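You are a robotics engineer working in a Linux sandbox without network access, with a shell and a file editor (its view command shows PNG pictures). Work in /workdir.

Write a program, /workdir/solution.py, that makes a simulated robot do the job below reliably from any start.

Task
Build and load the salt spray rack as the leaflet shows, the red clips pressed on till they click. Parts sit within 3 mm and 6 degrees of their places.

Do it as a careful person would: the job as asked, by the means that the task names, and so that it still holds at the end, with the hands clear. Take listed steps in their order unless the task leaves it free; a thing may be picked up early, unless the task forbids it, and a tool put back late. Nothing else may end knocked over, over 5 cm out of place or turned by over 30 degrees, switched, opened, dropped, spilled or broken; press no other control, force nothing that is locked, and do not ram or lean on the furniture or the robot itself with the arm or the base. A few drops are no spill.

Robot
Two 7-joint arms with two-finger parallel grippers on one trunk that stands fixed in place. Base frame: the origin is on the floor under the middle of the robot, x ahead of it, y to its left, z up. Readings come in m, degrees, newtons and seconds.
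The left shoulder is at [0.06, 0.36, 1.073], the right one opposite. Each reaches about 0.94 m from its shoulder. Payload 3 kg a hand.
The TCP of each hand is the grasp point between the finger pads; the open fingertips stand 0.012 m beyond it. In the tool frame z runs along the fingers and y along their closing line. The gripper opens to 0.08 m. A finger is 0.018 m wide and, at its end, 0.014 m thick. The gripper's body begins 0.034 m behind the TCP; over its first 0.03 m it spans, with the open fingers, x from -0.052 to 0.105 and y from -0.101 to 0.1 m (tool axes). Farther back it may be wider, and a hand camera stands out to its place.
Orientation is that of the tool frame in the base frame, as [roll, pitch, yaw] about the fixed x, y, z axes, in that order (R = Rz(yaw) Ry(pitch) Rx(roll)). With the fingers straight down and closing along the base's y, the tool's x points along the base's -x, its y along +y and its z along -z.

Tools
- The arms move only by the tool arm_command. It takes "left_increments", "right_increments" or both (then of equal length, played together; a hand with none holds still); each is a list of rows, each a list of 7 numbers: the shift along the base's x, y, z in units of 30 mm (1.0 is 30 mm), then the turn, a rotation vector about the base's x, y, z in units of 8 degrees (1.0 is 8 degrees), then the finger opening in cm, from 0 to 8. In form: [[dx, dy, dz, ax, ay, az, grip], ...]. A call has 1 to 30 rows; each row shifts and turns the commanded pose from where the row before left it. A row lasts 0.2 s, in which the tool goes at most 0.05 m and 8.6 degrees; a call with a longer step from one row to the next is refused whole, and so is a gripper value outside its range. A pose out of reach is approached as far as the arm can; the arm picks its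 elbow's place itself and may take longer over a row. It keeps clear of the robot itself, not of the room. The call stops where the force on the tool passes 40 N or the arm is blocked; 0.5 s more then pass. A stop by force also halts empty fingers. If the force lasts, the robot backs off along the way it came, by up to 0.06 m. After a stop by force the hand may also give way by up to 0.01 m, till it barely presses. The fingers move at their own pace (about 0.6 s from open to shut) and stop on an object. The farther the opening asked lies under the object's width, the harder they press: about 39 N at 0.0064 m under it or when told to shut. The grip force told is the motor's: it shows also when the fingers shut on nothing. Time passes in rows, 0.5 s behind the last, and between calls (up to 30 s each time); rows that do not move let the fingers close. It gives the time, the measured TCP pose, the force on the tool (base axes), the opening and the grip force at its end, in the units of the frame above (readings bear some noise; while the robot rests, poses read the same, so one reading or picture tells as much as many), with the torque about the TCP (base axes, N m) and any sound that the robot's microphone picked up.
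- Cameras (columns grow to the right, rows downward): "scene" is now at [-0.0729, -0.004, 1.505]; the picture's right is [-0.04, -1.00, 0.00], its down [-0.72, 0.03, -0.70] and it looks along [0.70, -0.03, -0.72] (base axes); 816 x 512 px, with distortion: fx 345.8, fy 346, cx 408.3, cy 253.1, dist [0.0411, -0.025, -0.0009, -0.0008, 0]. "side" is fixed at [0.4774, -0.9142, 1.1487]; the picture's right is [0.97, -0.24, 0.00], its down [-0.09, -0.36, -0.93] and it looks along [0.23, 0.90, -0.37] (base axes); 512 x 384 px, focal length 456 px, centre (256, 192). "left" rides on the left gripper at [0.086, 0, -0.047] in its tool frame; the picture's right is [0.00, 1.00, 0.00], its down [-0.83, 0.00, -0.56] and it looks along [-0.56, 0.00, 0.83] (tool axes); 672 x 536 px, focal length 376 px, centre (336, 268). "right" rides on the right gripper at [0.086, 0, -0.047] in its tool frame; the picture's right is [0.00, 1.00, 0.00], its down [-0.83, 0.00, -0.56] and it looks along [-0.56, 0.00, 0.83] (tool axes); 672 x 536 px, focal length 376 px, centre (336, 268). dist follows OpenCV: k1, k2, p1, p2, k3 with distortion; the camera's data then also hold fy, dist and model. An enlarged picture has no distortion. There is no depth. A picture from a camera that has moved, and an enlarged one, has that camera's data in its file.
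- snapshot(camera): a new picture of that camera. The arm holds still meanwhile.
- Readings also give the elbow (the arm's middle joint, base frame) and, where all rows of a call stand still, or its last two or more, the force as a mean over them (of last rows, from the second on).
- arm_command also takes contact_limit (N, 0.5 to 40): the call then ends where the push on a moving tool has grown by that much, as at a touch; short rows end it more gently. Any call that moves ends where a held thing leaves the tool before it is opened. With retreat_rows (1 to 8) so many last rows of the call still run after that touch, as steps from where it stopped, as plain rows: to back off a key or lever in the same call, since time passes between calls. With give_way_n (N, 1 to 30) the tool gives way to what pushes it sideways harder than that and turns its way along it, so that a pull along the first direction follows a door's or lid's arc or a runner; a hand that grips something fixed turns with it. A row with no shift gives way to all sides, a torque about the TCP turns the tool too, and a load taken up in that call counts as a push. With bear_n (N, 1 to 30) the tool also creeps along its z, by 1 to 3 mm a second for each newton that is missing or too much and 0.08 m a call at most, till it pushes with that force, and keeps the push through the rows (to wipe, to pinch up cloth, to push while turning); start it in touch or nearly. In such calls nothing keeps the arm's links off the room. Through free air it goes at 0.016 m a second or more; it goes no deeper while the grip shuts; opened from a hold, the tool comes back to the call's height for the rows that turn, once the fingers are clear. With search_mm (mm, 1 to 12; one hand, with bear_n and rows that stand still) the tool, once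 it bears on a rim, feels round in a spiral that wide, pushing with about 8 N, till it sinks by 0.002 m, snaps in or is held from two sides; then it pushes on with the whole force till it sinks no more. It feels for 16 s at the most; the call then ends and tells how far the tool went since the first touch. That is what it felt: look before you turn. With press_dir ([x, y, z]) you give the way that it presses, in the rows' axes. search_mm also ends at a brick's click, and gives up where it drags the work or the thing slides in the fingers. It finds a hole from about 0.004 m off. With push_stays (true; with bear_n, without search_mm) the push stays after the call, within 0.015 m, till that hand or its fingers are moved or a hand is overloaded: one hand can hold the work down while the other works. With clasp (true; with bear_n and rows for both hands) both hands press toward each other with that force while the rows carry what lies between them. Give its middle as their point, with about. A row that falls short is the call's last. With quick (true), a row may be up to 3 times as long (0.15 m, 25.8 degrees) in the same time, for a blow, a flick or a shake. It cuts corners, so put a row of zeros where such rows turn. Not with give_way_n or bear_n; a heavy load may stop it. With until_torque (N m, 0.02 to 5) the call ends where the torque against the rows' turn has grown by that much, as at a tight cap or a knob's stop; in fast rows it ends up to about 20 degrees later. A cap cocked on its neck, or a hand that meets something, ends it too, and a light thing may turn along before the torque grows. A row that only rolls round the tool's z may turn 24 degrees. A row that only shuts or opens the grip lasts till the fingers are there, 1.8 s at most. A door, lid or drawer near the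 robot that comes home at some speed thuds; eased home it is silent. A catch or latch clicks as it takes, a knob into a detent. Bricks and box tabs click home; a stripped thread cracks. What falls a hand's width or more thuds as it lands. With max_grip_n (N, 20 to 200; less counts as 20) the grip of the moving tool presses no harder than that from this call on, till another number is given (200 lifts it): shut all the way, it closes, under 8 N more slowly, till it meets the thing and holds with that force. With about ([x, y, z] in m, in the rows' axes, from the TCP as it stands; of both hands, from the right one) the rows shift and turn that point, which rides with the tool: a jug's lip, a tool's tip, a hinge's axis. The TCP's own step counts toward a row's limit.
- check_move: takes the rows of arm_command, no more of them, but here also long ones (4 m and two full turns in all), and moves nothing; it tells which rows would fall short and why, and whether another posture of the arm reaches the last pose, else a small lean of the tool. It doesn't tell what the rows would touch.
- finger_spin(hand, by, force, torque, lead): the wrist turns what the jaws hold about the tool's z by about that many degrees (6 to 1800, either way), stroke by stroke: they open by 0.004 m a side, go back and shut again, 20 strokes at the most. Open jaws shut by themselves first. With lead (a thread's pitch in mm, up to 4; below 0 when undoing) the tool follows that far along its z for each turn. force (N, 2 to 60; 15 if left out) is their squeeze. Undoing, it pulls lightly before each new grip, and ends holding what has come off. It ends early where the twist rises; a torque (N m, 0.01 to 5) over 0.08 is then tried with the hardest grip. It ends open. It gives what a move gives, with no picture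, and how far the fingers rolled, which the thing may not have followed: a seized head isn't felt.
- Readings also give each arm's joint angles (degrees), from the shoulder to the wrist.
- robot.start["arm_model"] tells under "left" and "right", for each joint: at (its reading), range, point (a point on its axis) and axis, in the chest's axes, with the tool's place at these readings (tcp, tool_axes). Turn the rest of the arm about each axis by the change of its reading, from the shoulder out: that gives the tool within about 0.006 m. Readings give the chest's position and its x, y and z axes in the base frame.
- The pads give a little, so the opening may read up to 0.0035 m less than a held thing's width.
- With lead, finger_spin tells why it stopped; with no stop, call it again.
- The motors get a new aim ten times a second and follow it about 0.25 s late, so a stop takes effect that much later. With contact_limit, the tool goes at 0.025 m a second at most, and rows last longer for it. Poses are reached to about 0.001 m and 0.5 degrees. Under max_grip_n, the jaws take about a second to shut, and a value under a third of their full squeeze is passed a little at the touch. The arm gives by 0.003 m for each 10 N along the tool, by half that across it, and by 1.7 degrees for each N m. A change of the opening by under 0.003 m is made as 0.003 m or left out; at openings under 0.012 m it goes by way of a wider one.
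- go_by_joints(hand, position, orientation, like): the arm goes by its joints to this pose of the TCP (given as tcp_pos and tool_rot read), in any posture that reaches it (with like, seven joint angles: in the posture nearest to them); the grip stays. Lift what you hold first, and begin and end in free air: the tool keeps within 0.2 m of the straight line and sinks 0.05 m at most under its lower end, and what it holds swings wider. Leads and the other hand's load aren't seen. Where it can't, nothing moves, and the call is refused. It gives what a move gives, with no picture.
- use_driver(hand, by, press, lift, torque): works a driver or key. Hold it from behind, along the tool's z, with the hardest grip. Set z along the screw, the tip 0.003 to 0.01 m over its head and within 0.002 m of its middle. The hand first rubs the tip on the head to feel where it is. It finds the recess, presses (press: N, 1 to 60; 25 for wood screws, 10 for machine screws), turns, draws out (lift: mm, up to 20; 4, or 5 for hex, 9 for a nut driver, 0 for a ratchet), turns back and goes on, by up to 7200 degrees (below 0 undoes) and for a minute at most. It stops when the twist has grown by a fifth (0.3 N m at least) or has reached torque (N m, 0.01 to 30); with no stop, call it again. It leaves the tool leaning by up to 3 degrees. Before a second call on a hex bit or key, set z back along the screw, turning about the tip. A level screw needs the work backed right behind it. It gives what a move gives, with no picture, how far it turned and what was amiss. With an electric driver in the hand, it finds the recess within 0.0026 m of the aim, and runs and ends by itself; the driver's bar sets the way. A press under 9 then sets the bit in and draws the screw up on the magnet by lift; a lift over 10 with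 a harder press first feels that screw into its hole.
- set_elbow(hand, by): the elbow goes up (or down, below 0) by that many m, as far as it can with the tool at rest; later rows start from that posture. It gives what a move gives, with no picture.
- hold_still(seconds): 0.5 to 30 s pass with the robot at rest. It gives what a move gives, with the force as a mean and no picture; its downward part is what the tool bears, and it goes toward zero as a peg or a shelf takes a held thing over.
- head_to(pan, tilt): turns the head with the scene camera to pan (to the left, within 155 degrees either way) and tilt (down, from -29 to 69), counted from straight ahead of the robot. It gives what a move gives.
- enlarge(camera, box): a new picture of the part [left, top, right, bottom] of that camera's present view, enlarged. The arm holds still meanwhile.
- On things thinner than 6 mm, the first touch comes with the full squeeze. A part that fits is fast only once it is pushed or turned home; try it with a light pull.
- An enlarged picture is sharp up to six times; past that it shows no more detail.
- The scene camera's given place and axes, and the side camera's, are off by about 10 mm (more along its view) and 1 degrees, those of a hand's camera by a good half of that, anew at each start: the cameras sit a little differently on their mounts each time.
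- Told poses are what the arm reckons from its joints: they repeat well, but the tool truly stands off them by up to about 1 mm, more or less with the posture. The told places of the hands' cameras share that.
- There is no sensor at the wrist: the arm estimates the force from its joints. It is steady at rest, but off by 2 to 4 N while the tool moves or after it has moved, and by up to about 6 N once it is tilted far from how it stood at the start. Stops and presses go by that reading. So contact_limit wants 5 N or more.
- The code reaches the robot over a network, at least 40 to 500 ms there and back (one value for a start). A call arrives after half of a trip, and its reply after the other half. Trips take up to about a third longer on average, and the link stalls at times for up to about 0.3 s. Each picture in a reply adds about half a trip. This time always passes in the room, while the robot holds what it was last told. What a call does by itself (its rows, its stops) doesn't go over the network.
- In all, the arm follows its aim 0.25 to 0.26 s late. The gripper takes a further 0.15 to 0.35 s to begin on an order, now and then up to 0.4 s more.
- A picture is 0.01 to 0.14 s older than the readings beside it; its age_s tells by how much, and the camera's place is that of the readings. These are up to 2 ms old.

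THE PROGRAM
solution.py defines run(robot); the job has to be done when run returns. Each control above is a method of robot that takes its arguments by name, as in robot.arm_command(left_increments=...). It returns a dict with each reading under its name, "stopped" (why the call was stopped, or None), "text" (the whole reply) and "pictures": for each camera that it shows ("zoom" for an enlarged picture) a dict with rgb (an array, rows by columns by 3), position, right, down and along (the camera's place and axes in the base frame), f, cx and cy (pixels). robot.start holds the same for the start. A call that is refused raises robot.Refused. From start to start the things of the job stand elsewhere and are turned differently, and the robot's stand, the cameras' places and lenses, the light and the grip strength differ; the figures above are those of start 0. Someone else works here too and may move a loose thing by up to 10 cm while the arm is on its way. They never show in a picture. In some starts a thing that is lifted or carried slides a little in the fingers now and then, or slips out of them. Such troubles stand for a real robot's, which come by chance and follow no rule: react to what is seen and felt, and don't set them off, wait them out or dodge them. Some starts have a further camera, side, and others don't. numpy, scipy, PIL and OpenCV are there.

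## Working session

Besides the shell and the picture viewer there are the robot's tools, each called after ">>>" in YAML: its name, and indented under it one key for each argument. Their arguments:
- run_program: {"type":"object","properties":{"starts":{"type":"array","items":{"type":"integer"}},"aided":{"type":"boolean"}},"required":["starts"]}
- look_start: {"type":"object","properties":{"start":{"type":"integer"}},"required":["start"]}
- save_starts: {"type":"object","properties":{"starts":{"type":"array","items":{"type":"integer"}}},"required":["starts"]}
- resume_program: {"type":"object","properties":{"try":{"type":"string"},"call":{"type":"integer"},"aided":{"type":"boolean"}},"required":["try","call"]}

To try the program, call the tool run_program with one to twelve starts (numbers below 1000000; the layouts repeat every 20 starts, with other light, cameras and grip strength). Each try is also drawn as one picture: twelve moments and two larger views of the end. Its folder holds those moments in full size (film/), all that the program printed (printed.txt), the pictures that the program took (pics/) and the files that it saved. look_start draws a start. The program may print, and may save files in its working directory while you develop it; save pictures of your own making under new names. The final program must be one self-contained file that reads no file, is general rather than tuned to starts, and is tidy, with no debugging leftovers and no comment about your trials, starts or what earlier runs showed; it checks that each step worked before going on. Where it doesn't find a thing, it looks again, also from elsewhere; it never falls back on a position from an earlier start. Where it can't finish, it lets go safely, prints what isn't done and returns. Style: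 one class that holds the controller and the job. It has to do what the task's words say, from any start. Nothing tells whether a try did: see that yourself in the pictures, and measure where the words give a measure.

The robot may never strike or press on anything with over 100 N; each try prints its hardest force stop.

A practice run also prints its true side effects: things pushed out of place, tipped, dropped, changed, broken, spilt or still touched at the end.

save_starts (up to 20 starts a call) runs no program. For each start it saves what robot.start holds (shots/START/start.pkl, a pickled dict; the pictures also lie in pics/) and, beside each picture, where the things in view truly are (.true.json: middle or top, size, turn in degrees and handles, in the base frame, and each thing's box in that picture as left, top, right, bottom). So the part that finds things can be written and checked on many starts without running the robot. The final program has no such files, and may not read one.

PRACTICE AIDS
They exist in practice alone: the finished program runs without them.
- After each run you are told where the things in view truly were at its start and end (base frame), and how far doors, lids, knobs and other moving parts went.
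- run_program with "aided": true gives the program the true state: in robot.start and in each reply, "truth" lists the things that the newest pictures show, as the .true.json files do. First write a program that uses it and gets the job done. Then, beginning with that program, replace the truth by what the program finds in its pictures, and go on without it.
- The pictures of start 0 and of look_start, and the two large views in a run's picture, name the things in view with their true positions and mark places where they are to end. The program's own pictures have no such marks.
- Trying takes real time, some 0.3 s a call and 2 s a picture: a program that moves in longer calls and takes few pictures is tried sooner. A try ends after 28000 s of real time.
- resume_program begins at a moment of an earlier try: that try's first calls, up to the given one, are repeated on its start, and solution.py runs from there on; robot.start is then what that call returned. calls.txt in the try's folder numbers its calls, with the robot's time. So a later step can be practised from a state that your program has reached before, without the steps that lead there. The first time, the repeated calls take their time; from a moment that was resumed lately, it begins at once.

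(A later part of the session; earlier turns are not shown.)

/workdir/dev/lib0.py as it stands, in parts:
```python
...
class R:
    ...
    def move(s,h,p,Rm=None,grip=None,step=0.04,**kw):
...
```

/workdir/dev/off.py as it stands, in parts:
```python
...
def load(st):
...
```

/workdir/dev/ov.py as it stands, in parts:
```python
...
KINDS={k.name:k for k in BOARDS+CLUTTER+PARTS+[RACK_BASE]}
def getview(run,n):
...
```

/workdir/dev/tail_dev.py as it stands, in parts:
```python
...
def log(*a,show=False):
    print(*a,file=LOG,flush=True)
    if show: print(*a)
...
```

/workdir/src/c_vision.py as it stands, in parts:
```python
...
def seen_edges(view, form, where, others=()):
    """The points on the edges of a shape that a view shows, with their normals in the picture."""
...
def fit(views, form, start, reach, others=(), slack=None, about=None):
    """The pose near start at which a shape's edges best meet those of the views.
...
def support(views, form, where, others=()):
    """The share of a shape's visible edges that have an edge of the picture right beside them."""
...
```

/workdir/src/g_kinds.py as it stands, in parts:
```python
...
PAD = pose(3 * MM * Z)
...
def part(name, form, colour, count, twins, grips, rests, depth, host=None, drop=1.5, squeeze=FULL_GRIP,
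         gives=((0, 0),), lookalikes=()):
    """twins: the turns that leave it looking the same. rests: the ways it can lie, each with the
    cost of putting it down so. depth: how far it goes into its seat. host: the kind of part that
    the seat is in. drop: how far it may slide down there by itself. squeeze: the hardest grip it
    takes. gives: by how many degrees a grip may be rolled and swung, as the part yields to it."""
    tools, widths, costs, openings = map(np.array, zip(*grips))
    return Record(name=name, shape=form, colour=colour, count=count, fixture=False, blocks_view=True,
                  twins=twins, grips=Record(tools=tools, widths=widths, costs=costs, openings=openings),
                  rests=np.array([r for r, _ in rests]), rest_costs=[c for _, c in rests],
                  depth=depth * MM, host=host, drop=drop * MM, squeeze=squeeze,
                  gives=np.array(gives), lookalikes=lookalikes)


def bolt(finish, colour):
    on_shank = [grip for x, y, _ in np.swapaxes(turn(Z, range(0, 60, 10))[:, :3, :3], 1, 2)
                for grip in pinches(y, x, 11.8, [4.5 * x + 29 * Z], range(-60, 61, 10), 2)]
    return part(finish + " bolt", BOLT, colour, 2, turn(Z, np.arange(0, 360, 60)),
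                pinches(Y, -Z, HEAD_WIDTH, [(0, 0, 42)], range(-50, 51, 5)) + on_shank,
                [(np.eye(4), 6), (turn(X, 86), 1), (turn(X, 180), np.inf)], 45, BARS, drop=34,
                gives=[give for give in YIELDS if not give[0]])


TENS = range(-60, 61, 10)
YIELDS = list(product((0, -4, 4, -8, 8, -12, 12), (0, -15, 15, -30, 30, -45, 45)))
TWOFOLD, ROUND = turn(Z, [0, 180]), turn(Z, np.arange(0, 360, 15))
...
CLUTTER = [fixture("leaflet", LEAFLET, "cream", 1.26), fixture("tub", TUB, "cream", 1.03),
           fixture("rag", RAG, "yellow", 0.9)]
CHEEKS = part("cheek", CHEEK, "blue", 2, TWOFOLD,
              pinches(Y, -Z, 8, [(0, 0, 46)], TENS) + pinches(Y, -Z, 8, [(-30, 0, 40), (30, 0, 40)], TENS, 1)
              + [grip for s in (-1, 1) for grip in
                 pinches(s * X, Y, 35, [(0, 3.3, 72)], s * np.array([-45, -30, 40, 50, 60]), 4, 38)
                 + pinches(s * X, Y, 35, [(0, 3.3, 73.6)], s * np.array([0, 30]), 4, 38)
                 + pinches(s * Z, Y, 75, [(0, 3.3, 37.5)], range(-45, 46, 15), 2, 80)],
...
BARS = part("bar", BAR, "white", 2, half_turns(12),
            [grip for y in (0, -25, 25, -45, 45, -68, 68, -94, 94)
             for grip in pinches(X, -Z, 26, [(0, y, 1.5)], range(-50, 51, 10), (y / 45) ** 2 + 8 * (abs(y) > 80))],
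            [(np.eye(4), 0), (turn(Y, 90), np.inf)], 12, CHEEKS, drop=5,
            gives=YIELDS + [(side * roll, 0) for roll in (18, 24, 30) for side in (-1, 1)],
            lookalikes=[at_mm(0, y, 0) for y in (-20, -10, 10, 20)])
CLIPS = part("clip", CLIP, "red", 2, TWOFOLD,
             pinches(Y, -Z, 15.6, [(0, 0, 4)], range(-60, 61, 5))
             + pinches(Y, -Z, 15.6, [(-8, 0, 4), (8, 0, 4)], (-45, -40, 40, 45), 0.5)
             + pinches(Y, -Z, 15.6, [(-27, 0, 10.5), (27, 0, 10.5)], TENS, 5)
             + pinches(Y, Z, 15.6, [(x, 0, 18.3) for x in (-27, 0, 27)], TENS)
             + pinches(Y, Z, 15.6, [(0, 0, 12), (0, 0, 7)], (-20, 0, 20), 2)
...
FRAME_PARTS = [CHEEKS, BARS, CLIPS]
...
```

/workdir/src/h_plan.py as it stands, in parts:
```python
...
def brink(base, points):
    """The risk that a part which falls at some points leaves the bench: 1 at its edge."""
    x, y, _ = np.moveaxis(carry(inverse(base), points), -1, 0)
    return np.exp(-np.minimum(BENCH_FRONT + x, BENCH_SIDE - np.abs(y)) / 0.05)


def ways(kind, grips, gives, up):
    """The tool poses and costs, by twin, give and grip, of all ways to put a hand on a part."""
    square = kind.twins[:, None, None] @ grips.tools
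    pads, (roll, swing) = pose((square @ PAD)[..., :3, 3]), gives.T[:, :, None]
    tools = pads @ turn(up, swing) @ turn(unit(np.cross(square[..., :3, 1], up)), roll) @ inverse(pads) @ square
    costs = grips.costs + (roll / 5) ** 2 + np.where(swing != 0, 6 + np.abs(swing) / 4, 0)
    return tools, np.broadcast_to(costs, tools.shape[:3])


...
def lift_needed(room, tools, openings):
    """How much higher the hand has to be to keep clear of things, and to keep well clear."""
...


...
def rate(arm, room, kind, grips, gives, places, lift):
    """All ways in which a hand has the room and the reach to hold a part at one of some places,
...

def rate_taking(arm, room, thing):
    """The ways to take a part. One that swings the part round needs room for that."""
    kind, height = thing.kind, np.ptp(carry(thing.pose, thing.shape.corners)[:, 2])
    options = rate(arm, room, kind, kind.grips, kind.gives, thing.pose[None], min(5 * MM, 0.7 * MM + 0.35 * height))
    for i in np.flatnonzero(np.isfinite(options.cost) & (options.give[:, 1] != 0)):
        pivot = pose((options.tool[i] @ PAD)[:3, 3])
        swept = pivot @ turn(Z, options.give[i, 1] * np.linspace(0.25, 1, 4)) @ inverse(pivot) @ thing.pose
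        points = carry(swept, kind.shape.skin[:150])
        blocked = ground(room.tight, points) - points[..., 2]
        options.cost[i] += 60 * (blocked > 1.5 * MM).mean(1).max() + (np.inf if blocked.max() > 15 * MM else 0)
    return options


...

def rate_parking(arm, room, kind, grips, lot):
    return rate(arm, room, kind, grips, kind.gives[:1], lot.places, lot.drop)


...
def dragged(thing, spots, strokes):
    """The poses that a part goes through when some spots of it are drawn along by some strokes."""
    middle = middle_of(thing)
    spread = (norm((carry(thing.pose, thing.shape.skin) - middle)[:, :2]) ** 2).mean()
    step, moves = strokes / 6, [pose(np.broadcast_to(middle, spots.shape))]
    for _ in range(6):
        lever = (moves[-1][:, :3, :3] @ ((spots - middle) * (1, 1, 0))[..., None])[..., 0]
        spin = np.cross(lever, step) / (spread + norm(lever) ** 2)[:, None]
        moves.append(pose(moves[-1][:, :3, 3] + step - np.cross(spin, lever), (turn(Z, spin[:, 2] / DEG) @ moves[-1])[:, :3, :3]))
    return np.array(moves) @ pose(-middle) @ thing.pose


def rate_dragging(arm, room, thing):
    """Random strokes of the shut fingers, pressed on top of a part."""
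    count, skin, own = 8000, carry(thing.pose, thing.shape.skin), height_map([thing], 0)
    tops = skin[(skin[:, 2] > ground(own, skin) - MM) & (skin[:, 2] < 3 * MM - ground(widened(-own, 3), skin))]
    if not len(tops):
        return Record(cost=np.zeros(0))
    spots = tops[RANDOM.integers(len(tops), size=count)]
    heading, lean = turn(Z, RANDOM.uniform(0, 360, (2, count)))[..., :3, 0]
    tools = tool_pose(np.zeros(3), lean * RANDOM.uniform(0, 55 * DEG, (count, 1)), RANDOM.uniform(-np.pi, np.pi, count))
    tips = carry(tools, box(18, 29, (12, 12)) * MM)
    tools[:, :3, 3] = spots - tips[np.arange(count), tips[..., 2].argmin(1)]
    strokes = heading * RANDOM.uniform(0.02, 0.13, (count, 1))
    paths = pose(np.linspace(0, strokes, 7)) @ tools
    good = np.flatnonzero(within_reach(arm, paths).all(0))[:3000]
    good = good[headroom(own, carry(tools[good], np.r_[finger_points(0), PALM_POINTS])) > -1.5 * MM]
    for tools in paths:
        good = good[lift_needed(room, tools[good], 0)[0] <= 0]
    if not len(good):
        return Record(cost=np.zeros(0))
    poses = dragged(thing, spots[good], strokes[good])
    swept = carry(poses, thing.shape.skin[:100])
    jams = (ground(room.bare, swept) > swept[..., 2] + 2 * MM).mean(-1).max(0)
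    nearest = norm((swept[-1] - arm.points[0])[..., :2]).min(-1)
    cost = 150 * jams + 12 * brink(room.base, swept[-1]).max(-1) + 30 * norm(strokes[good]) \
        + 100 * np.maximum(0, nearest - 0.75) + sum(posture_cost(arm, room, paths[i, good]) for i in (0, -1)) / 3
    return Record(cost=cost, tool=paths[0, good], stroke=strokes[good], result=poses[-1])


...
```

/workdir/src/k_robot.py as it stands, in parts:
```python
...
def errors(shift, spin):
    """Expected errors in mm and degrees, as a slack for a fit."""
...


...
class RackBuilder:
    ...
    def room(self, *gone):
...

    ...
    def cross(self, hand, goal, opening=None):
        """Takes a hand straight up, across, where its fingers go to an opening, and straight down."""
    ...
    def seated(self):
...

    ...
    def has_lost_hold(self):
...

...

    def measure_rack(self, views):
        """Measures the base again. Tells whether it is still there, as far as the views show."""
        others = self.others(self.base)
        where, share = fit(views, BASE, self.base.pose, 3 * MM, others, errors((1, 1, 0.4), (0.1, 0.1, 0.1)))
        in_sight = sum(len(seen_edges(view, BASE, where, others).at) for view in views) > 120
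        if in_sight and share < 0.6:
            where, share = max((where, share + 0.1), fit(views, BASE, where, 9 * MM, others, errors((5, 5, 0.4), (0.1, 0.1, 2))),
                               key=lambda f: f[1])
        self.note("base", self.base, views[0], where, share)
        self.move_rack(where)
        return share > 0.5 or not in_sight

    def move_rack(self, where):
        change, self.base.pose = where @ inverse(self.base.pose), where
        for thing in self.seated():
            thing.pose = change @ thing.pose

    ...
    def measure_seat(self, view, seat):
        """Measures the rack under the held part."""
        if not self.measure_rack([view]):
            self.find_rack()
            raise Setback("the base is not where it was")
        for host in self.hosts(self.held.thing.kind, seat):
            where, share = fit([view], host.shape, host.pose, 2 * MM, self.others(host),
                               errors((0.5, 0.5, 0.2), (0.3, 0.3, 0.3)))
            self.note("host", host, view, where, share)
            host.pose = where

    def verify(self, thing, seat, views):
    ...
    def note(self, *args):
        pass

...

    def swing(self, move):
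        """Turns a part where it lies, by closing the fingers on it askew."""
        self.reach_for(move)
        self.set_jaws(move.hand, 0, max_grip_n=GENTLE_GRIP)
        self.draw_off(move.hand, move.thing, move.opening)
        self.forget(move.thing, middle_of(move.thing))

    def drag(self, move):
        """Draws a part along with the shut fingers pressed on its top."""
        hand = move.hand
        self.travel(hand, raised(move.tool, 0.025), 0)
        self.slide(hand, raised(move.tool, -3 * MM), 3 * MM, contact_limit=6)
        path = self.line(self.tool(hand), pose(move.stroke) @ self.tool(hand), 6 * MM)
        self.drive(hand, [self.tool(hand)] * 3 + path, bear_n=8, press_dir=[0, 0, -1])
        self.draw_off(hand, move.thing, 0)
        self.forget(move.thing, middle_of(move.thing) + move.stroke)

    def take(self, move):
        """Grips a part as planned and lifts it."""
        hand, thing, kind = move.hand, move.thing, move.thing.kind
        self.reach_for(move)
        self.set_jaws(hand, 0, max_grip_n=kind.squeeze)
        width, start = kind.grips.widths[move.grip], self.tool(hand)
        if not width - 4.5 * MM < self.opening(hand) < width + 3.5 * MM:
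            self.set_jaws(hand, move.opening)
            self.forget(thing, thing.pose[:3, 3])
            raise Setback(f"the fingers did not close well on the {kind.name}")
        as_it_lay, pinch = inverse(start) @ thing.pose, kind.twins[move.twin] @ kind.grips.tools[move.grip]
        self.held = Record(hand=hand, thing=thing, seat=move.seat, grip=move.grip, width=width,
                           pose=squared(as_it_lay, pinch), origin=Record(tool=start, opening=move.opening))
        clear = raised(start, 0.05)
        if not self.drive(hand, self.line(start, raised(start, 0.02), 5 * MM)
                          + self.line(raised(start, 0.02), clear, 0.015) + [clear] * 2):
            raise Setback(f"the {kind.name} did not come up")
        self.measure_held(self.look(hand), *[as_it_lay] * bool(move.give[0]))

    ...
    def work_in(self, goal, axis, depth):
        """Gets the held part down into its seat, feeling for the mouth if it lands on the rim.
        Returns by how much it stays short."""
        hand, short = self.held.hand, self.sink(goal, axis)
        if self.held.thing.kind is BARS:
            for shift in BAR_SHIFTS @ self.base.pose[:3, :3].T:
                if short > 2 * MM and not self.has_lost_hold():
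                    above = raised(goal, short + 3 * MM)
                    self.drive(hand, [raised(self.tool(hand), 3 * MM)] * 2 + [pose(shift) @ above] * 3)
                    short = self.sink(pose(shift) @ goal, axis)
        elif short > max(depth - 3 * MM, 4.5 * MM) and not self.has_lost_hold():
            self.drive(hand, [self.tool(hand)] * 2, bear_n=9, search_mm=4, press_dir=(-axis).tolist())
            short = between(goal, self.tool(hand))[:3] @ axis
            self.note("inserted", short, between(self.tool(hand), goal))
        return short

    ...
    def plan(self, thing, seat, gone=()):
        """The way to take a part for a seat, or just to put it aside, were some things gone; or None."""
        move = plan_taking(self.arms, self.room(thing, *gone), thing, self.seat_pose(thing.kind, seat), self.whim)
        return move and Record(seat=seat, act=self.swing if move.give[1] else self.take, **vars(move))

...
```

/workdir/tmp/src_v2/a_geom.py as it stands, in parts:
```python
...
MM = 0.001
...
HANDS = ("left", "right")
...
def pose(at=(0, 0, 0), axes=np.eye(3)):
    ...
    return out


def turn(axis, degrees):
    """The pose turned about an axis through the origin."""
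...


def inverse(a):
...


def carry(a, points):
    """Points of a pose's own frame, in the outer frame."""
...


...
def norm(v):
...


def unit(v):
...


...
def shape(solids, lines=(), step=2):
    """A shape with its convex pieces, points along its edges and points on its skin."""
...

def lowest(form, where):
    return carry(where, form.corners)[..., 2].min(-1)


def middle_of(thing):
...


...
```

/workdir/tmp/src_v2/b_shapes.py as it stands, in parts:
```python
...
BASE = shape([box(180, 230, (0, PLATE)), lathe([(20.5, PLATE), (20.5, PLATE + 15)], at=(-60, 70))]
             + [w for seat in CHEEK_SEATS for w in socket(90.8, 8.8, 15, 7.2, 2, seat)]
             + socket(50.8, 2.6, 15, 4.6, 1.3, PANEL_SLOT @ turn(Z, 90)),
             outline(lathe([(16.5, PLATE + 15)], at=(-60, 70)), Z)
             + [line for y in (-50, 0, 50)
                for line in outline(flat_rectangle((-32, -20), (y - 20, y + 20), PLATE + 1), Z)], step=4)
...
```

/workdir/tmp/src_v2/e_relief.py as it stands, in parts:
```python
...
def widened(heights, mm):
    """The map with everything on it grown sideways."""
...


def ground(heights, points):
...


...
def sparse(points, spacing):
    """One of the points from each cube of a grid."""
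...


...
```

```bash
cd /workdir/dev && export OMP_NUM_THREADS=1; nproc; cat > t2.py <<'E'
from ov import *
from multiprocessing import Pool
def assembly(things,base):
    pieces=[];E=[]
    for t in things:
        rel=inverse(base)@t.pose; R=rel[:3,:3]
        for p in t.shape.pieces:
            faces=carry(rel,p.faces.reshape(-1,3)); n=p.normals@R.T
            pieces.append(Record(normals=n,offsets=p.offsets-n@rel[:3,3],low=faces.min(0),high=faces.max(0)))
        e=t.shape.edges; k=slice(None,None,1 if t.shape is BASE else 2)
        E.append((carry(rel,e.at[k]),e.along[k]@R.T,e.n1[k]@R.T,e.n2[k]@R.T,e.sharp[k]))
    at,along,n1,n2,sharp=map(np.concatenate,zip(*E))
    return Record(pieces=pieces,edges=Record(at=at,along=along,n1=n1,n2=n2,sharp=sharp))
def one(a):
    run,n=a
    v,d,things,fits=getview(run,n)
    f=[p for w,k,p in fits if w=='base']
    if not f: return None
    held=[(k,p) for w,k,p in fits if w=='held']
    if held:
        k,p=held[0]; v.fingers.append(Record(shape=KINDS[k].shape,pose=p))
        # drop the held thing
    base=things[0]; others=things[1:]
    if held:
        c=[t for t in others if t.kind.name==held[0][0] and t.seat is None]
        prev=sorted(int(os.path.basename(x)[1:-5]) for x in glob.glob(run+'/v*.fits'))
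        for m in prev[::-1]:
            if m<n:
                w,k,p=pickle.load(open(f'{run}/v{m}.fits','rb'))
                if w=='confirm': 
                    g=min(c,key=lambda t:norm(t.pose[:3,3]-p[:3,3])); others=[t for t in others if t is not g]; break
    sl=errors((1,1,0.4),(0.1,0.1,0.1)); out={}
    t0=time.time()
    out['A']=(f[0],support([v],BASE,f[0],others))
    offs=[np.zeros(3)]+[s*a*2.5*MM for a in(X,Y) for s in(-1,1)]
    out['B']=max((fit([v],BASE,pose(o)@base.pose,3*MM,others,sl) for o in offs),key=lambda f:f[1]-10*norm(f[0][:3,3]-base.pose[:3,3]))
    t1=time.time()
    frame=[t for t in others if t.seat is not None and t.kind in (CHEEKS,BARS,CLIPS) ] if 0 else [t for t in others if t.seat is not None and any(t.kind is k for k in FRAME_PARTS)]
    form=assembly([base]+frame,base.pose); rest=[t for t in others if not any(t is q for q in frame)]
    out['C']=fit([v],form,base.pose,4*MM,rest,errors((1.5,1.5,0.5),(0.1,0.1,0.1)))
    t2=time.time()
    out['D']=max((fit([v],form,pose(o)@base.pose,3*MM,rest,sl) for o in offs),key=lambda f:f[1]-10*norm(f[0][:3,3]-base.pose[:3,3]))
    return run,n,d['hand'],out,(t1-t0,t2-t1,time.time()-t2),d['pic']['along']
if __name__=='__main__':
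    jobs=[(run,int(os.path.basename(f)[1:-5])) for run in sorted(glob.glob('/workdir/runs/01[6-9]*')) if 'start41' not in run for f in sorted(glob.glob(run+'/v*.fits'))]
    with Pool(int(sys.argv[1])) as p: R=[r for r in p.map(one,jobs,4) if r]
    pickle.dump(R,open('/workdir/tmp/t2.pkl','wb'))
E
time python t2.py 8
```

```text
1
real	1m31.087s
user	2m53.289s
sys	0m6.519s
```

```bash
cd /workdir/dev && export OMP_NUM_THREADS=1; cat > t3.py <<'E'
from ov import *
R=pickle.load(open('/workdir/tmp/t2.pkl','rb')); print(len(R),np.mean([r[4] for r in R],0))
K=list(R[0][3])
for run in sorted({r[0] for r in R}):
  for h in HANDS:
    Q=[r for r in R if r[0]==run and r[2]==h]
    if len(Q)<2: continue
    line='%s %s n=%2d'%(run[-11:],h[0],len(Q))
    for k in K:
        P=np.array([carry(r[3][k][0],(0.028,0,0.04)) for r in Q])*1000; e=P-np.median(P,0); s=np.array([r[3][k][1] for r in Q])
        line+=' | %s rms %.1f %.1f %.1f max %.1f sh %.2f'%(k,*np.sqrt((e**2).mean(0)),norm(e).max(),s.min())
    print(line)
E
python t3.py
```

```text
406 [0.54919305 0.1524662  0.73466798]
016_start24 l n= 8 | A rms 0.6 0.2 0.4 max 1.1 sh 0.76 | B rms 0.7 0.3 0.4 max 1.4 sh 0.77 | C rms 0.3 0.3 0.2 max 0.6 sh 0.75 | D rms 0.4 0.3 0.1 max 0.8 sh 0.75
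016_start24 r n=23 | A rms 0.4 0.4 0.2 max 1.5 sh 0.73 | B rms 0.3 0.4 0.2 max 1.5 sh 0.74 | C rms 0.4 0.3 0.2 max 1.0 sh 0.77 | D rms 0.4 0.3 0.2 max 1.2 sh 0.77
016_start27 l n=10 | A rms 0.6 0.1 0.2 max 1.4 sh 0.78 | B rms 0.5 0.1 0.2 max 1.4 sh 0.78 | C rms 0.4 0.1 0.2 max 1.0 sh 0.80 | D rms 0.4 0.1 0.2 max 1.0 sh 0.81
016_start30 l n=17 | A rms 0.2 0.4 0.1 max 1.3 sh 0.65 | B rms 0.6 0.4 0.1 max 2.4 sh 0.68 | C rms 0.2 0.3 0.2 max 1.1 sh 0.64 | D rms 0.2 0.3 0.2 max 0.9 sh 0.64
016_start30 r n=14 | A rms 0.4 0.4 0.3 max 1.4 sh 0.68 | B rms 0.2 0.5 0.2 max 1.1 sh 0.71 | C rms 0.4 0.4 0.3 max 1.3 sh 0.75 | D rms 0.3 0.4 0.2 max 1.2 sh 0.76
016_start35 l n=14 | A rms 0.4 0.2 0.3 max 1.0 sh 0.78 | B rms 0.3 0.2 0.2 max 1.0 sh 0.78 | C rms 0.4 0.2 0.2 max 0.9 sh 0.78 | D rms 0.3 0.2 0.1 max 0.6 sh 0.77
016_start35 r n=17 | A rms 0.3 0.2 0.2 max 0.8 sh 0.67 | B rms 0.4 0.1 0.2 max 1.5 sh 0.71 | C rms 0.2 0.1 0.2 max 0.6 sh 0.77 | D rms 0.2 0.1 0.2 max 0.7 sh 0.76
017_start20 l n= 8 | A rms 0.8 0.4 0.4 max 1.9 sh 0.75 | B rms 1.1 0.5 0.6 max 2.7 sh 0.72 | C rms 0.9 0.4 0.5 max 2.7 sh 0.71 | D rms 0.8 0.4 0.4 max 2.6 sh 0.71
017_start20 r n=23 | A rms 0.6 0.2 0.2 max 1.6 sh 0.65 | B rms 0.4 0.2 0.2 max 1.1 sh 0.64 | C rms 0.4 0.2 0.2 max 0.9 sh 0.68 | D rms 0.4 0.2 0.2 max 1.2 sh 0.68
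017_start22 l n= 4 | A rms 0.2 0.1 0.1 max 0.3 sh 0.74 | B rms 0.2 0.1 0.1 max 0.3 sh 0.73 | C rms 0.2 0.1 0.1 max 0.4 sh 0.78 | D rms 0.2 0.1 0.1 max 0.4 sh 0.78
017_start22 r n= 2 | A rms 0.3 0.1 0.0 max 0.3 sh 0.78 | B rms 0.3 0.1 0.0 max 0.3 sh 0.78 | C rms 0.3 0.1 0.0 max 0.3 sh 0.78 | D rms 0.3 0.1 0.0 max 0.3 sh 0.78
017_start31 l n=24 | A rms 0.6 0.6 0.3 max 1.7 sh 0.00 | B rms 0.5 0.7 0.3 max 2.5 sh 0.00 | C rms 0.5 0.7 0.3 max 1.8 sh 0.75 | D rms 0.5 0.7 0.3 max 2.0 sh 0.75
017_start31 r n=10 | A rms 0.3 0.2 0.3 max 0.7 sh 0.74 | B rms 0.3 0.2 0.2 max 0.6 sh 0.78 | C rms 0.4 0.3 0.2 max 0.7 sh 0.75 | D rms 0.4 0.4 0.2 max 0.8 sh 0.76
017_start32 l n=16 | A rms 0.2 0.2 0.3 max 0.8 sh 0.70 | B rms 0.2 0.4 0.3 max 1.2 sh 0.70 | C rms 0.3 0.3 0.2 max 0.9 sh 0.70 | D rms 0.3 0.7 0.2 max 2.5 sh 0.73
017_start32 r n=17 | A rms 0.4 0.3 0.6 max 1.4 sh 0.65 | B rms 0.3 0.2 0.5 max 1.2 sh 0.66 | C rms 0.2 0.2 0.4 max 0.9 sh 0.74 | D rms 0.3 0.2 0.4 max 0.9 sh 0.75
018_start43 l n=12 | A rms 0.2 0.2 0.2 max 0.7 sh 0.76 | B rms 0.2 0.2 0.2 max 0.6 sh 0.76 | C rms 0.2 0.1 0.2 max 0.6 sh 0.66 | D rms 0.2 0.2 0.2 max 0.8 sh 0.65
018_start43 r n=19 | A rms 0.4 0.2 0.4 max 1.1 sh 0.51 | B rms 0.8 0.2 0.3 max 2.4 sh 0.55 | C rms 0.3 0.2 0.4 max 1.3 sh 0.68 | D rms 0.3 0.2 0.4 max 1.3 sh 0.68
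018_start54 l n=20 | A rms 0.1 0.1 0.2 max 0.4 sh 0.81 | B rms 0.1 0.1 0.2 max 0.4 sh 0.81 | C rms 0.1 0.1 0.2 max 0.4 sh 0.81 | D rms 0.1 0.1 0.2 max 0.4 sh 0.81
018_start56 l n= 6 | A rms 1.2 0.2 0.7 max 2.4 sh 0.78 | B rms 1.0 0.1 0.7 max 2.4 sh 0.77 | C rms 0.9 0.2 0.3 max 2.1 sh 0.78 | D rms 0.8 0.1 0.3 max 1.6 sh 0.77
018_start56 r n=28 | A rms 0.5 0.5 0.4 max 1.9 sh 0.64 | B rms 0.6 0.5 0.5 max 1.7 sh 0.59 | C rms 0.5 0.5 0.4 max 1.6 sh 0.63 | D rms 0.4 0.5 0.4 max 1.7 sh 0.65
018_start58 l n= 2 | A rms 0.0 0.0 0.1 max 0.1 sh 0.80 | B rms 0.1 0.0 0.1 max 0.2 sh 0.80 | C rms 0.0 0.0 0.1 max 0.1 sh 0.79 | D rms 0.0 0.0 0.1 max 0.1 sh 0.80
018_start58 r n= 4 | A rms 0.2 0.0 0.0 max 0.3 sh 0.80 | B rms 0.1 0.1 0.1 max 0.3 sh 0.80 | C rms 0.1 0.1 0.0 max 0.1 sh 0.83 | D rms 0.0 0.1 0.1 max 0.1 sh 0.83
019_start61 l n= 6 | A rms 0.6 0.1 0.2 max 0.8 sh 0.78 | B rms 0.6 0.1 0.2 max 1.1 sh 0.79 | C rms 0.5 0.3 0.3 max 0.9 sh 0.79 | D rms 0.5 0.3 0.3 max 0.9 sh 0.79
019_start61 r n=25 | A rms 0.7 0.2 0.2 max 2.1 sh 0.55 | B rms 0.8 0.3 0.3 max 2.6 sh 0.64 | C rms 0.6 0.2 0.2 max 2.1 sh 0.71 | D rms 0.6 0.2 0.2 max 2.1 sh 0.73
019_start73 l n=10 | A rms 0.4 0.2 0.5 max 1.1 sh 0.75 | B rms 0.3 0.4 0.5 max 1.1 sh 0.76 | C rms 0.5 0.2 0.3 max 1.4 sh 0.77 | D rms 0.5 0.2 0.3 max 1.4 sh 0.78
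019_start73 r n=24 | A rms 0.3 0.1 0.2 max 0.8 sh 0.00 | B rms 0.4 0.1 0.3 max 1.0 sh 0.00 | C rms 0.3 0.3 0.3 max 1.2 sh 0.66 | D rms 0.3 0.3 0.3 max 1.1 sh 0.65
019_start74 l n= 6 | A rms 0.2 0.2 0.2 max 0.5 sh 0.82 | B rms 0.2 0.2 0.2 max 0.6 sh 0.82 | C rms 0.3 0.2 0.2 max 0.7 sh 0.81 | D rms 0.4 0.2 0.2 max 0.8 sh 0.81
019_start76 l n= 4 | A rms 0.1 0.1 0.0 max 0.1 sh 0.80 | B rms 0.3 0.2 0.2 max 0.6 sh 0.81 | C rms 0.1 0.1 0.1 max 0.2 sh 0.80 | D rms 0.3 0.1 0.1 max 0.6 sh 0.80
019_start76 r n= 2 | A rms 0.1 0.1 0.2 max 0.2 sh 0.88 | B rms 0.1 0.1 0.2 max 0.2 sh 0.88 | C rms 0.1 0.1 0.2 max 0.2 sh 0.89 | D rms 0.1 0.1 0.2 max 0.2 sh 0.88
019_start78 l n= 6 | A rms 0.3 1.3 0.4 max 3.0 sh 0.62 | B rms 0.2 0.2 0.3 max 0.6 sh 0.77 | C rms 0.4 0.3 0.2 max 0.8 sh 0.77 | D rms 0.7 0.3 0.2 max 1.3 sh 0.79
019_start78 r n=25 | A rms 1.0 0.4 0.5 max 2.4 sh 0.56 | B rms 1.3 0.5 0.5 max 4.7 sh 0.53 | C rms 1.2 0.4 0.4 max 2.5 sh 0.63 | D rms 1.2 0.6 0.5 max 2.4 sh 0.55
```

```bash
cd /workdir && cp -r src tmp/src_v3 && cat dev/p1.py && python - <<'E'
import re
def sub(f,a,b,cnt=1):
    s=open(f).read(); assert s.count(a)>=1,(f,a); s=s.replace(a,b) if cnt==0 else s.replace(a,b,cnt); open(f,'w').write(s)
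G='src/g_kinds.py';H='src/h_plan.py';K='src/k_robot.py';A='src/a_geom.py'
sub(A,'''def lowest(form, where):''','''def assembly(things, frame):
    """Some things as one rigid shape in a frame, as far as a fit needs it."""
    pieces, edges = [], []
    for thing in things:
        where, own = inverse(frame) @ thing.pose, thing.shape.edges
        for piece in thing.shape.pieces:
            corners, normals = carry(where, piece.faces.reshape(-1, 3)), piece.normals @ where[:3, :3].T
            pieces.append(Record(normals=normals, offsets=piece.offsets - normals @ where[:3, 3],
                                 low=corners.min(0), high=corners.max(0)))
        edges.append([carry(where, own.at), *(a @ where[:3, :3].T for a in (own.along, own.n1, own.n2)), own.sharp])
    at, along, n1, n2, sharp = map(np.concatenate, zip(*edges))
    return Record(pieces=pieces, edges=Record(at=at, along=along, n1=n1, n2=n2, sharp=sharp))


def lowest(form, where):''')
# gives: rolls only
sub(G,"gives=((0, 0),), lookalikes=()):","gives=(0,), lookalikes=()):")
sub(G,"gives: by how many degrees a grip may be rolled and swung, as the part yields to it.","gives: by how many degrees the closing line may slope, as the part yields to the grip.")
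sub(G,""", 45, BARS, drop=34,
                gives=[give for give in YIELDS if not give[0]])""",", 45, BARS, drop=34)")
sub(G,"YIELDS = list(product((0, -4, 4, -8, 8, -12, 12), (0, -15, 15, -30, 30, -45, 45)))","YIELDS = [0, -4, 4, -8, 8, -12, 12]")
sub(G,"gives=YIELDS + [(side * roll, 0) for roll in (18, 24, 30) for side in (-1, 1)],","gives=YIELDS + [-18, 18, -24, 24, -30, 30],")
sub(H,'''    pads, (roll, swing) = pose((square @ PAD)[..., :3, 3]), gives.T[:, :, None]
    tools = pads @ turn(up, swing) @ turn(unit(np.cross(square[..., :3, 1], up)), roll) @ inverse(pads) @ square
    costs = grips.costs + (roll / 5) ** 2 + np.where(swing != 0, 6 + np.abs(swing) / 4, 0)
    return tools, np.broadcast_to(costs, tools.shape[:3])''','''    pads, slopes = pose((square @ PAD)[..., :3, 3]), gives[:, None]
    tools = pads @ turn(unit(np.cross(square[..., :3, 1], up)), slopes) @ inverse(pads) @ square
    return tools, np.broadcast_to(grips.costs + (slopes / 5) ** 2, tools.shape[:3])''')
s=open(H).read(); a=s.index('def rate_taking('); b=s.index('def rate_parking(')
s=s[:a]+'''def rate_taking(arm, room, thing):
    kind, height = thing.kind, np.ptp(carry(thing.pose, thing.shape.corners)[:, 2])
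    return rate(arm, room, kind, kind.grips, kind.gives, thing.pose[None], min(5 * MM, 0.7 * MM + 0.35 * height))


def rate_seating(arm, room, kind, grips, seat):
    options = rate(arm, room, kind, grips, kind.gives[:3], seat[None], kind.drop)
    options.cost += np.abs(options.give)
    return options


'''+s[b:]
open(H,'w').write(s)
sub(H,'''    for tools in paths:
        good = good[lift_needed(room, tools[good], 0)[0] <= 0]
''','''    sinking = pose(-Z * np.clip(spots[:, 2:] - room.base[2, 3] - 13 * MM, 0, 14 * MM))
    for tools in (paths[0], *(sinking @ paths[2:])):
        good = good[lift_needed(room, tools[good], 0)[0] <= 0]
''')
sub(H,'''    swept = carry(poses, thing.shape.skin[:100])
    jams = (ground(room.bare, swept) > swept[..., 2] + 2 * MM).mean(-1).max(0)
    nearest = norm((swept[-1] - arm.points[0])[..., :2]).min(-1)
    cost = 150 * jams + 12 * brink(room.base, swept[-1]).max(-1) + 30 * norm(strokes[good]) \\
''','''    swept = carry(poses, sparse(thing.shape.edges.at, 8 * MM))
    unturned = swept[0] + np.linspace(0, strokes[good], 7)[:, :, None]
    jams = sum((ground(-widened(-room.bare, depth), points) > points[..., 2] + 2 * MM).any((0, 2))
               for depth in (2, 4, 7, 11) for points in (swept, unturned))
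    nearest = norm((swept[-1] - arm.points[0])[..., :2]).min(-1)
    cost = 1.5 * jams ** 1.7 + 12 * brink(room.base, swept[-1]).max(-1) + 30 * norm(strokes[good]) \\
''')
sub(H,"spread = (norm((carry(thing.pose, thing.shape.skin) - middle)[:, :2]) ** 2).mean()","spread = 2 * (norm((carry(thing.pose, thing.shape.skin) - middle)[:, :2]) ** 2).mean()")
# robot
s=open(K).read(); a=s.index('    def swing(self'); b=s.index('    def drag(self'); s=s[:a]+s[b:]; open(K,'w').write(s)
sub(K,"act=self.swing if move.give[1] else self.take","act=self.take")
sub(K,"*[as_it_lay] * bool(move.give[0])","*[as_it_lay] * bool(move.give)")
sub(K,"if short > 2 * MM and not self.has_lost_hold():\n                    above","if short > 4.5 * MM and not self.has_lost_hold():\n                    above")
s=open(K).read(); a=s.index('    def measure_rack('); b=s.index('    def move_rack(')
s=s[:a]+'''    def measure_rack(self, views):
        """Measures the base again with the frame on it. Tells whether it is still there."""
        frame = [self.base] + [t for t in self.seated() if any(t.kind is kind for kind in FRAME_PARTS)]
        form, others = assembly(frame, self.base.pose), self.others(*frame)
        where, share = fit(views, form, self.base.pose, 4 * MM, others, errors((1.5, 1.5, 0.5), (0.1, 0.1, 0.1)))
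        in_sight = sum(len(seen_edges(view, form, where, others).at) for view in views) > 120
        if in_sight and share < 0.58:
            wider = fit(views, form, where, 9 * MM, others, errors((5, 5, 0.4), (0.1, 0.1, 2)))
            where, share = wider if wider[1] > share + 0.15 else (where, share)
        self.note("base", self.base, views[0], where, share)
        self.move_rack(where)
        return share > 0.5 or not in_sight

'''+s[b:]
open(K,'w').write(s)
sub(K,'''            self.note("host", host, view, where, share)
            host.pose = where''','''            self.note("host", host, view, where, share)
            if share > 0.5:
                host.pose = where''')
E
```

```text
from off import *
def light(st):
    d=pickle.load(open(f'/workdir/shots/{st}/start.pkl','rb'))
    b=RackBuilder(Fake(d)); restore(b,st); b.bench=b.base.pose[2,3]
    H=height_map([t for t in b.things if t.kind.fixture],b.bench)
    for t in b.things:
        if not t.kind.fixture: t.pose=settled(t.kind,t.pose,H)
    return b
def desc(p):
    return 'c%.0f l%.0f%s%s'%(p.cost,norm(lean_and_twist(p.tool)[0])/DEG,' give%s'%p.give if p.give.any() else '',' lift%.0f'%(p.lift*1000) if p.lift>0.001 else '')
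def fmt(d): return '%s %s'%(np.round(d[:2]*1000),np.round(d[5]/DEG))
def rel(b,p): return '(%d,%d)'%tuple(np.round(carry(inverse(b.base.pose),p)[:2]*1000))
def simulate(b,limit=12,steps=STEPS):
    """plays the job's planning without a robot"""
    b.search=lambda kind:None
    for step in steps:
        for n in range(4*len(step)+4):
            seats=b.open_seats(step)
            if not seats: break
            t0=time.process_time()
            try: p=b.choose(seats)
            except Stuck as e:
                print('  NO PLAN',e,[np.round(t.pose[:3,3],3) for k,s in seats[:1] for t in b.loose(k)],flush=True)
                k,s=seats[0]
                if not b.loose(k): b.add(k,np.eye(4))
                t=b.loose(k)[0]; t.pose=b.base.pose@s; t.seat=s; continue
            t=p.thing; k=t.kind
            if p.act.__name__=='drag':
                r=come_to_rest(b.room(t),t,p).pose
                print('  DRAG',k.name,p.hand,rel(b,middle_of(t)),'at',rel(b,p.tool[:3,3]),'c%.0f'%p.cost,np.round(p.stroke*1000),fmt(between(t.pose,r)),'l%.0f (%.0fs)'%(norm(lean_and_twist(p.tool)[0])/DEG,time.process_time()-t0),flush=True); t.pose=r; continue
            txt='%s %s up%.1f %s'%(p.hand[0],rel(b,middle_of(t)),t.pose[2,2],desc(p))
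            if p.act.__name__=='swing':
                pv=pose((p.tool@PAD)[:3,3]); t.pose=pv@turn(Z,p.give[1])@inverse(pv)@t.pose; print('  SWING',k.name,txt); continue
            tw=t.pose@k.twins[p.twin]
            inhand=inverse(pose(Z*p.lift)@tw@k.grips.tools[p.grip])@tw
            if p.give[0] and not p.give[1]: inhand=inverse(p.tool)@tw
            held=Record(hand=p.hand,thing=t,pose=inhand,grip=p.grip)
            q=plan_putting(b.arms,make_room(b.others(t),b.base.pose),held,None if p.seat is None else b.base.pose@p.seat,0)
            if not q: print('  NO PUT',k.name,txt); break
            t.pose=q.goal
            txt+=' -> %s %s'%('seat' if q.seated else 'park%s up%.1f'%(rel(b,middle_of(t)),q.goal[2,2]),desc(q))
            if q.seated: t.seat=p.seat
            if p.cost>limit or q.cost>limit or not q.seated: print('  %-7s'%k.name[:7],txt,'(%.0fs)'%(time.process_time()-t0),flush=True)
        else: print('  LOOP',step[0][0].name)
if __name__=='__main__':
  for st in map(int,sys.argv[1:]):
    b=light(st); print('start',st); simulate(b,steps=[s for i,s in enumerate(STEPS) if i!=2] if os.environ.get('NOCLIP') else STEPS)
```

```bash
cd /workdir/dev && export OMP_NUM_THREADS=1; cat > t4.py <<'E'
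"""shares of known things in post-survey multi views"""
from ov import *
for run in sorted(glob.glob('/workdir/runs/01[6-9]*')):
    L=open(run+'/log.txt').read().split('\n'); n0=min(int(os.path.basename(f)[2:-4]) for f in glob.glob(run+'/ck*.pkl'))
    ns=sorted(n for n in (int(os.path.basename(f)[1:-4]) for f in glob.glob(run+'/v*.pkl')) if n>n0 and not os.path.exists(f'{run}/v{n}.fits'))
    groups=[]
    for n in ns:
        if groups and n-groups[-1][-1]<=3 and len(groups[-1])<3: groups[-1].append(n)
        else: groups.append([n])
    for g in [g for g in groups if len(g)==3][:3]:
        V=[getview(run,n) for n in g]; views=[v[0] for v in V]; things=V[0][2]; out=[]
        for t in things[1:]:
            if t.seat is not None or any(t.kind is k for k in CLUTTER): continue
            others=[o for o in things if o is not t]
            cnt=sum(len(seen_edges(v,t.shape,t.pose,others).at) for v in views); frac=cnt/len(t.shape.edges.at)
            if cnt<30: continue
            w,s=fit(views,t.shape,t.pose,3*MM,others,errors((2,2,0.5),(1,1,2)),pose(middle_of(t)))
            d=norm(carry(w,t.shape.corners)-carry(t.pose,t.shape.corners)).max()*1000
            out.append('%s%s n%d %.2f %.0fmm'%('*' if s<0.6 else '',t.kind.name.split()[0][:5],cnt,s,d))
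        print(run[-7:],g[0],', '.join(out))
E
python t4.py
```

```text
start27 105 speci n797 0.87 1mm, funne n242 0.71 3mm, panel n131 0.76 3mm, colle n133 0.89 3mm, yello n131 0.74 1mm, black n174 0.67 1mm, black n523 0.82 1mm, zinc n99 0.75 2mm, zinc n449 0.71 1mm
start27 111 speci n1803 0.81 0mm, *frame n45 0.55 4mm, funne n855 0.73 2mm, panel n399 0.84 1mm, colle n468 0.96 1mm, yello n218 0.82 2mm, yello n365 0.77 1mm, black n532 0.83 1mm, black n532 0.80 1mm, zinc n454 0.76 1mm, zinc n501 0.76 1mm
start27 117 speci n1040 0.78 1mm, frame n992 0.73 2mm, clip n354 0.78 2mm, funne n171 0.88 1mm, panel n133 0.84 1mm, colle n372 0.97 1mm, yello n398 0.88 1mm, yello n386 0.79 1mm, black n211 0.88 1mm, black n184 0.83 1mm, zinc n173 0.78 1mm, zinc n164 0.74 1mm
start20 98 speci n208 0.82 3mm, frame n1706 0.68 1mm, clip n340 0.81 2mm, yello n159 0.66 2mm, yello n143 0.72 1mm
start20 125 speci n696 0.79 2mm, funne n192 0.73 1mm, panel n171 0.76 2mm, colle n51 0.84 3mm, *yello n73 0.30 3mm, black n184 0.72 2mm, *black n135 0.59 1mm, zinc n138 0.75 1mm, zinc n497 0.67 1mm
start41 69 speci n224 0.92 2mm, frame n1073 0.70 2mm, bar n786 0.88 2mm, bar n953 0.93 2mm, clip n382 0.87 2mm, clip n112 0.88 3mm, funne n171 0.86 2mm, colle n155 0.89 2mm, *yello n55 0.48 3mm, black n116 0.78 2mm
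start43 74 speci n83 0.85 2mm, frame n1649 0.75 1mm, bar n1368 0.94 1mm, clip n319 0.90 1mm, clip n690 0.88 1mm
start43 116 speci n248 0.90 2mm, frame n1642 0.77 1mm, clip n772 0.89 1mm, colle n52 0.77 2mm, yello n71 0.61 1mm
start43 308 speci n1404 0.73 1mm, *frame n42 0.51 5mm
start54 49 speci n1008 0.84 1mm, frame n139 0.71 3mm, bar n300 0.87 1mm, bar n129 0.77 1mm, clip n221 0.76 3mm, *clip n40 0.56 1mm, funne n647 0.63 2mm, *panel n69 0.45 2mm, colle n483 0.93 1mm, yello n258 0.77 1mm, yello n369 0.81 1mm, black n179 0.85 1mm, black n189 0.83 1mm, zinc n163 0.80 1mm, zinc n206 0.73 3mm
start56 101 frame n990 0.79 4mm
start58 116 speci n126 0.88 2mm, *frame n1267 0.57 3mm, *clip n95 0.21 0mm, clip n559 0.78 2mm, funne n299 0.73 4mm
start58 129 frame n1191 0.82 5mm, clip n310 0.86 3mm
start61 48 speci n988 0.79 1mm, frame n516 0.78 1mm, bar n466 0.79 1mm, bar n118 0.91 1mm, clip n280 0.81 1mm, funne n445 0.84 2mm, panel n168 0.62 2mm, colle n409 0.89 1mm, yello n507 0.86 1mm, yello n232 0.81 1mm, black n78 0.80 2mm, black n201 0.75 1mm
start61 118 frame n1037 0.75 6mm, clip n371 0.93 1mm
start61 140 speci n659 0.90 1mm, frame n792 0.84 8mm, clip n825 0.86 1mm, clip n196 0.86 1mm, funne n185 0.83 2mm, panel n133 0.81 3mm, colle n180 0.84 2mm, yello n494 0.80 1mm, yello n273 0.79 1mm, black n138 0.71 2mm, zinc n173 0.60 0mm
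start73 88 speci n182 0.76 2mm, frame n787 0.84 3mm, clip n54 0.81 1mm, clip n674 0.76 1mm
start73 236 speci n1261 0.87 0mm, funne n634 0.84 2mm, panel n335 0.73 1mm, colle n170 0.91 0mm
start74 89 speci n30 0.68 3mm, frame n950 0.78 1mm
start74 102 speci n47 0.69 10mm, frame n764 0.79 2mm
start76 100 *frame n1405 0.14 2mm, clip n158 0.76 4mm, funne n102 0.70 3mm
start76 112 *frame n1251 0.11 3mm, *clip n190 0.30 4mm
start76 122 *frame n1314 0.12 3mm, *clip n66 0.10 5mm
start78 128 speci n40 0.74 2mm, frame n1220 0.82 4mm, *clip n177 0.55 2mm, clip n759 0.91 2mm, funne n254 0.74 2mm
start78 173 frame n1413 0.67 3mm, clip n708 0.92 2mm
```

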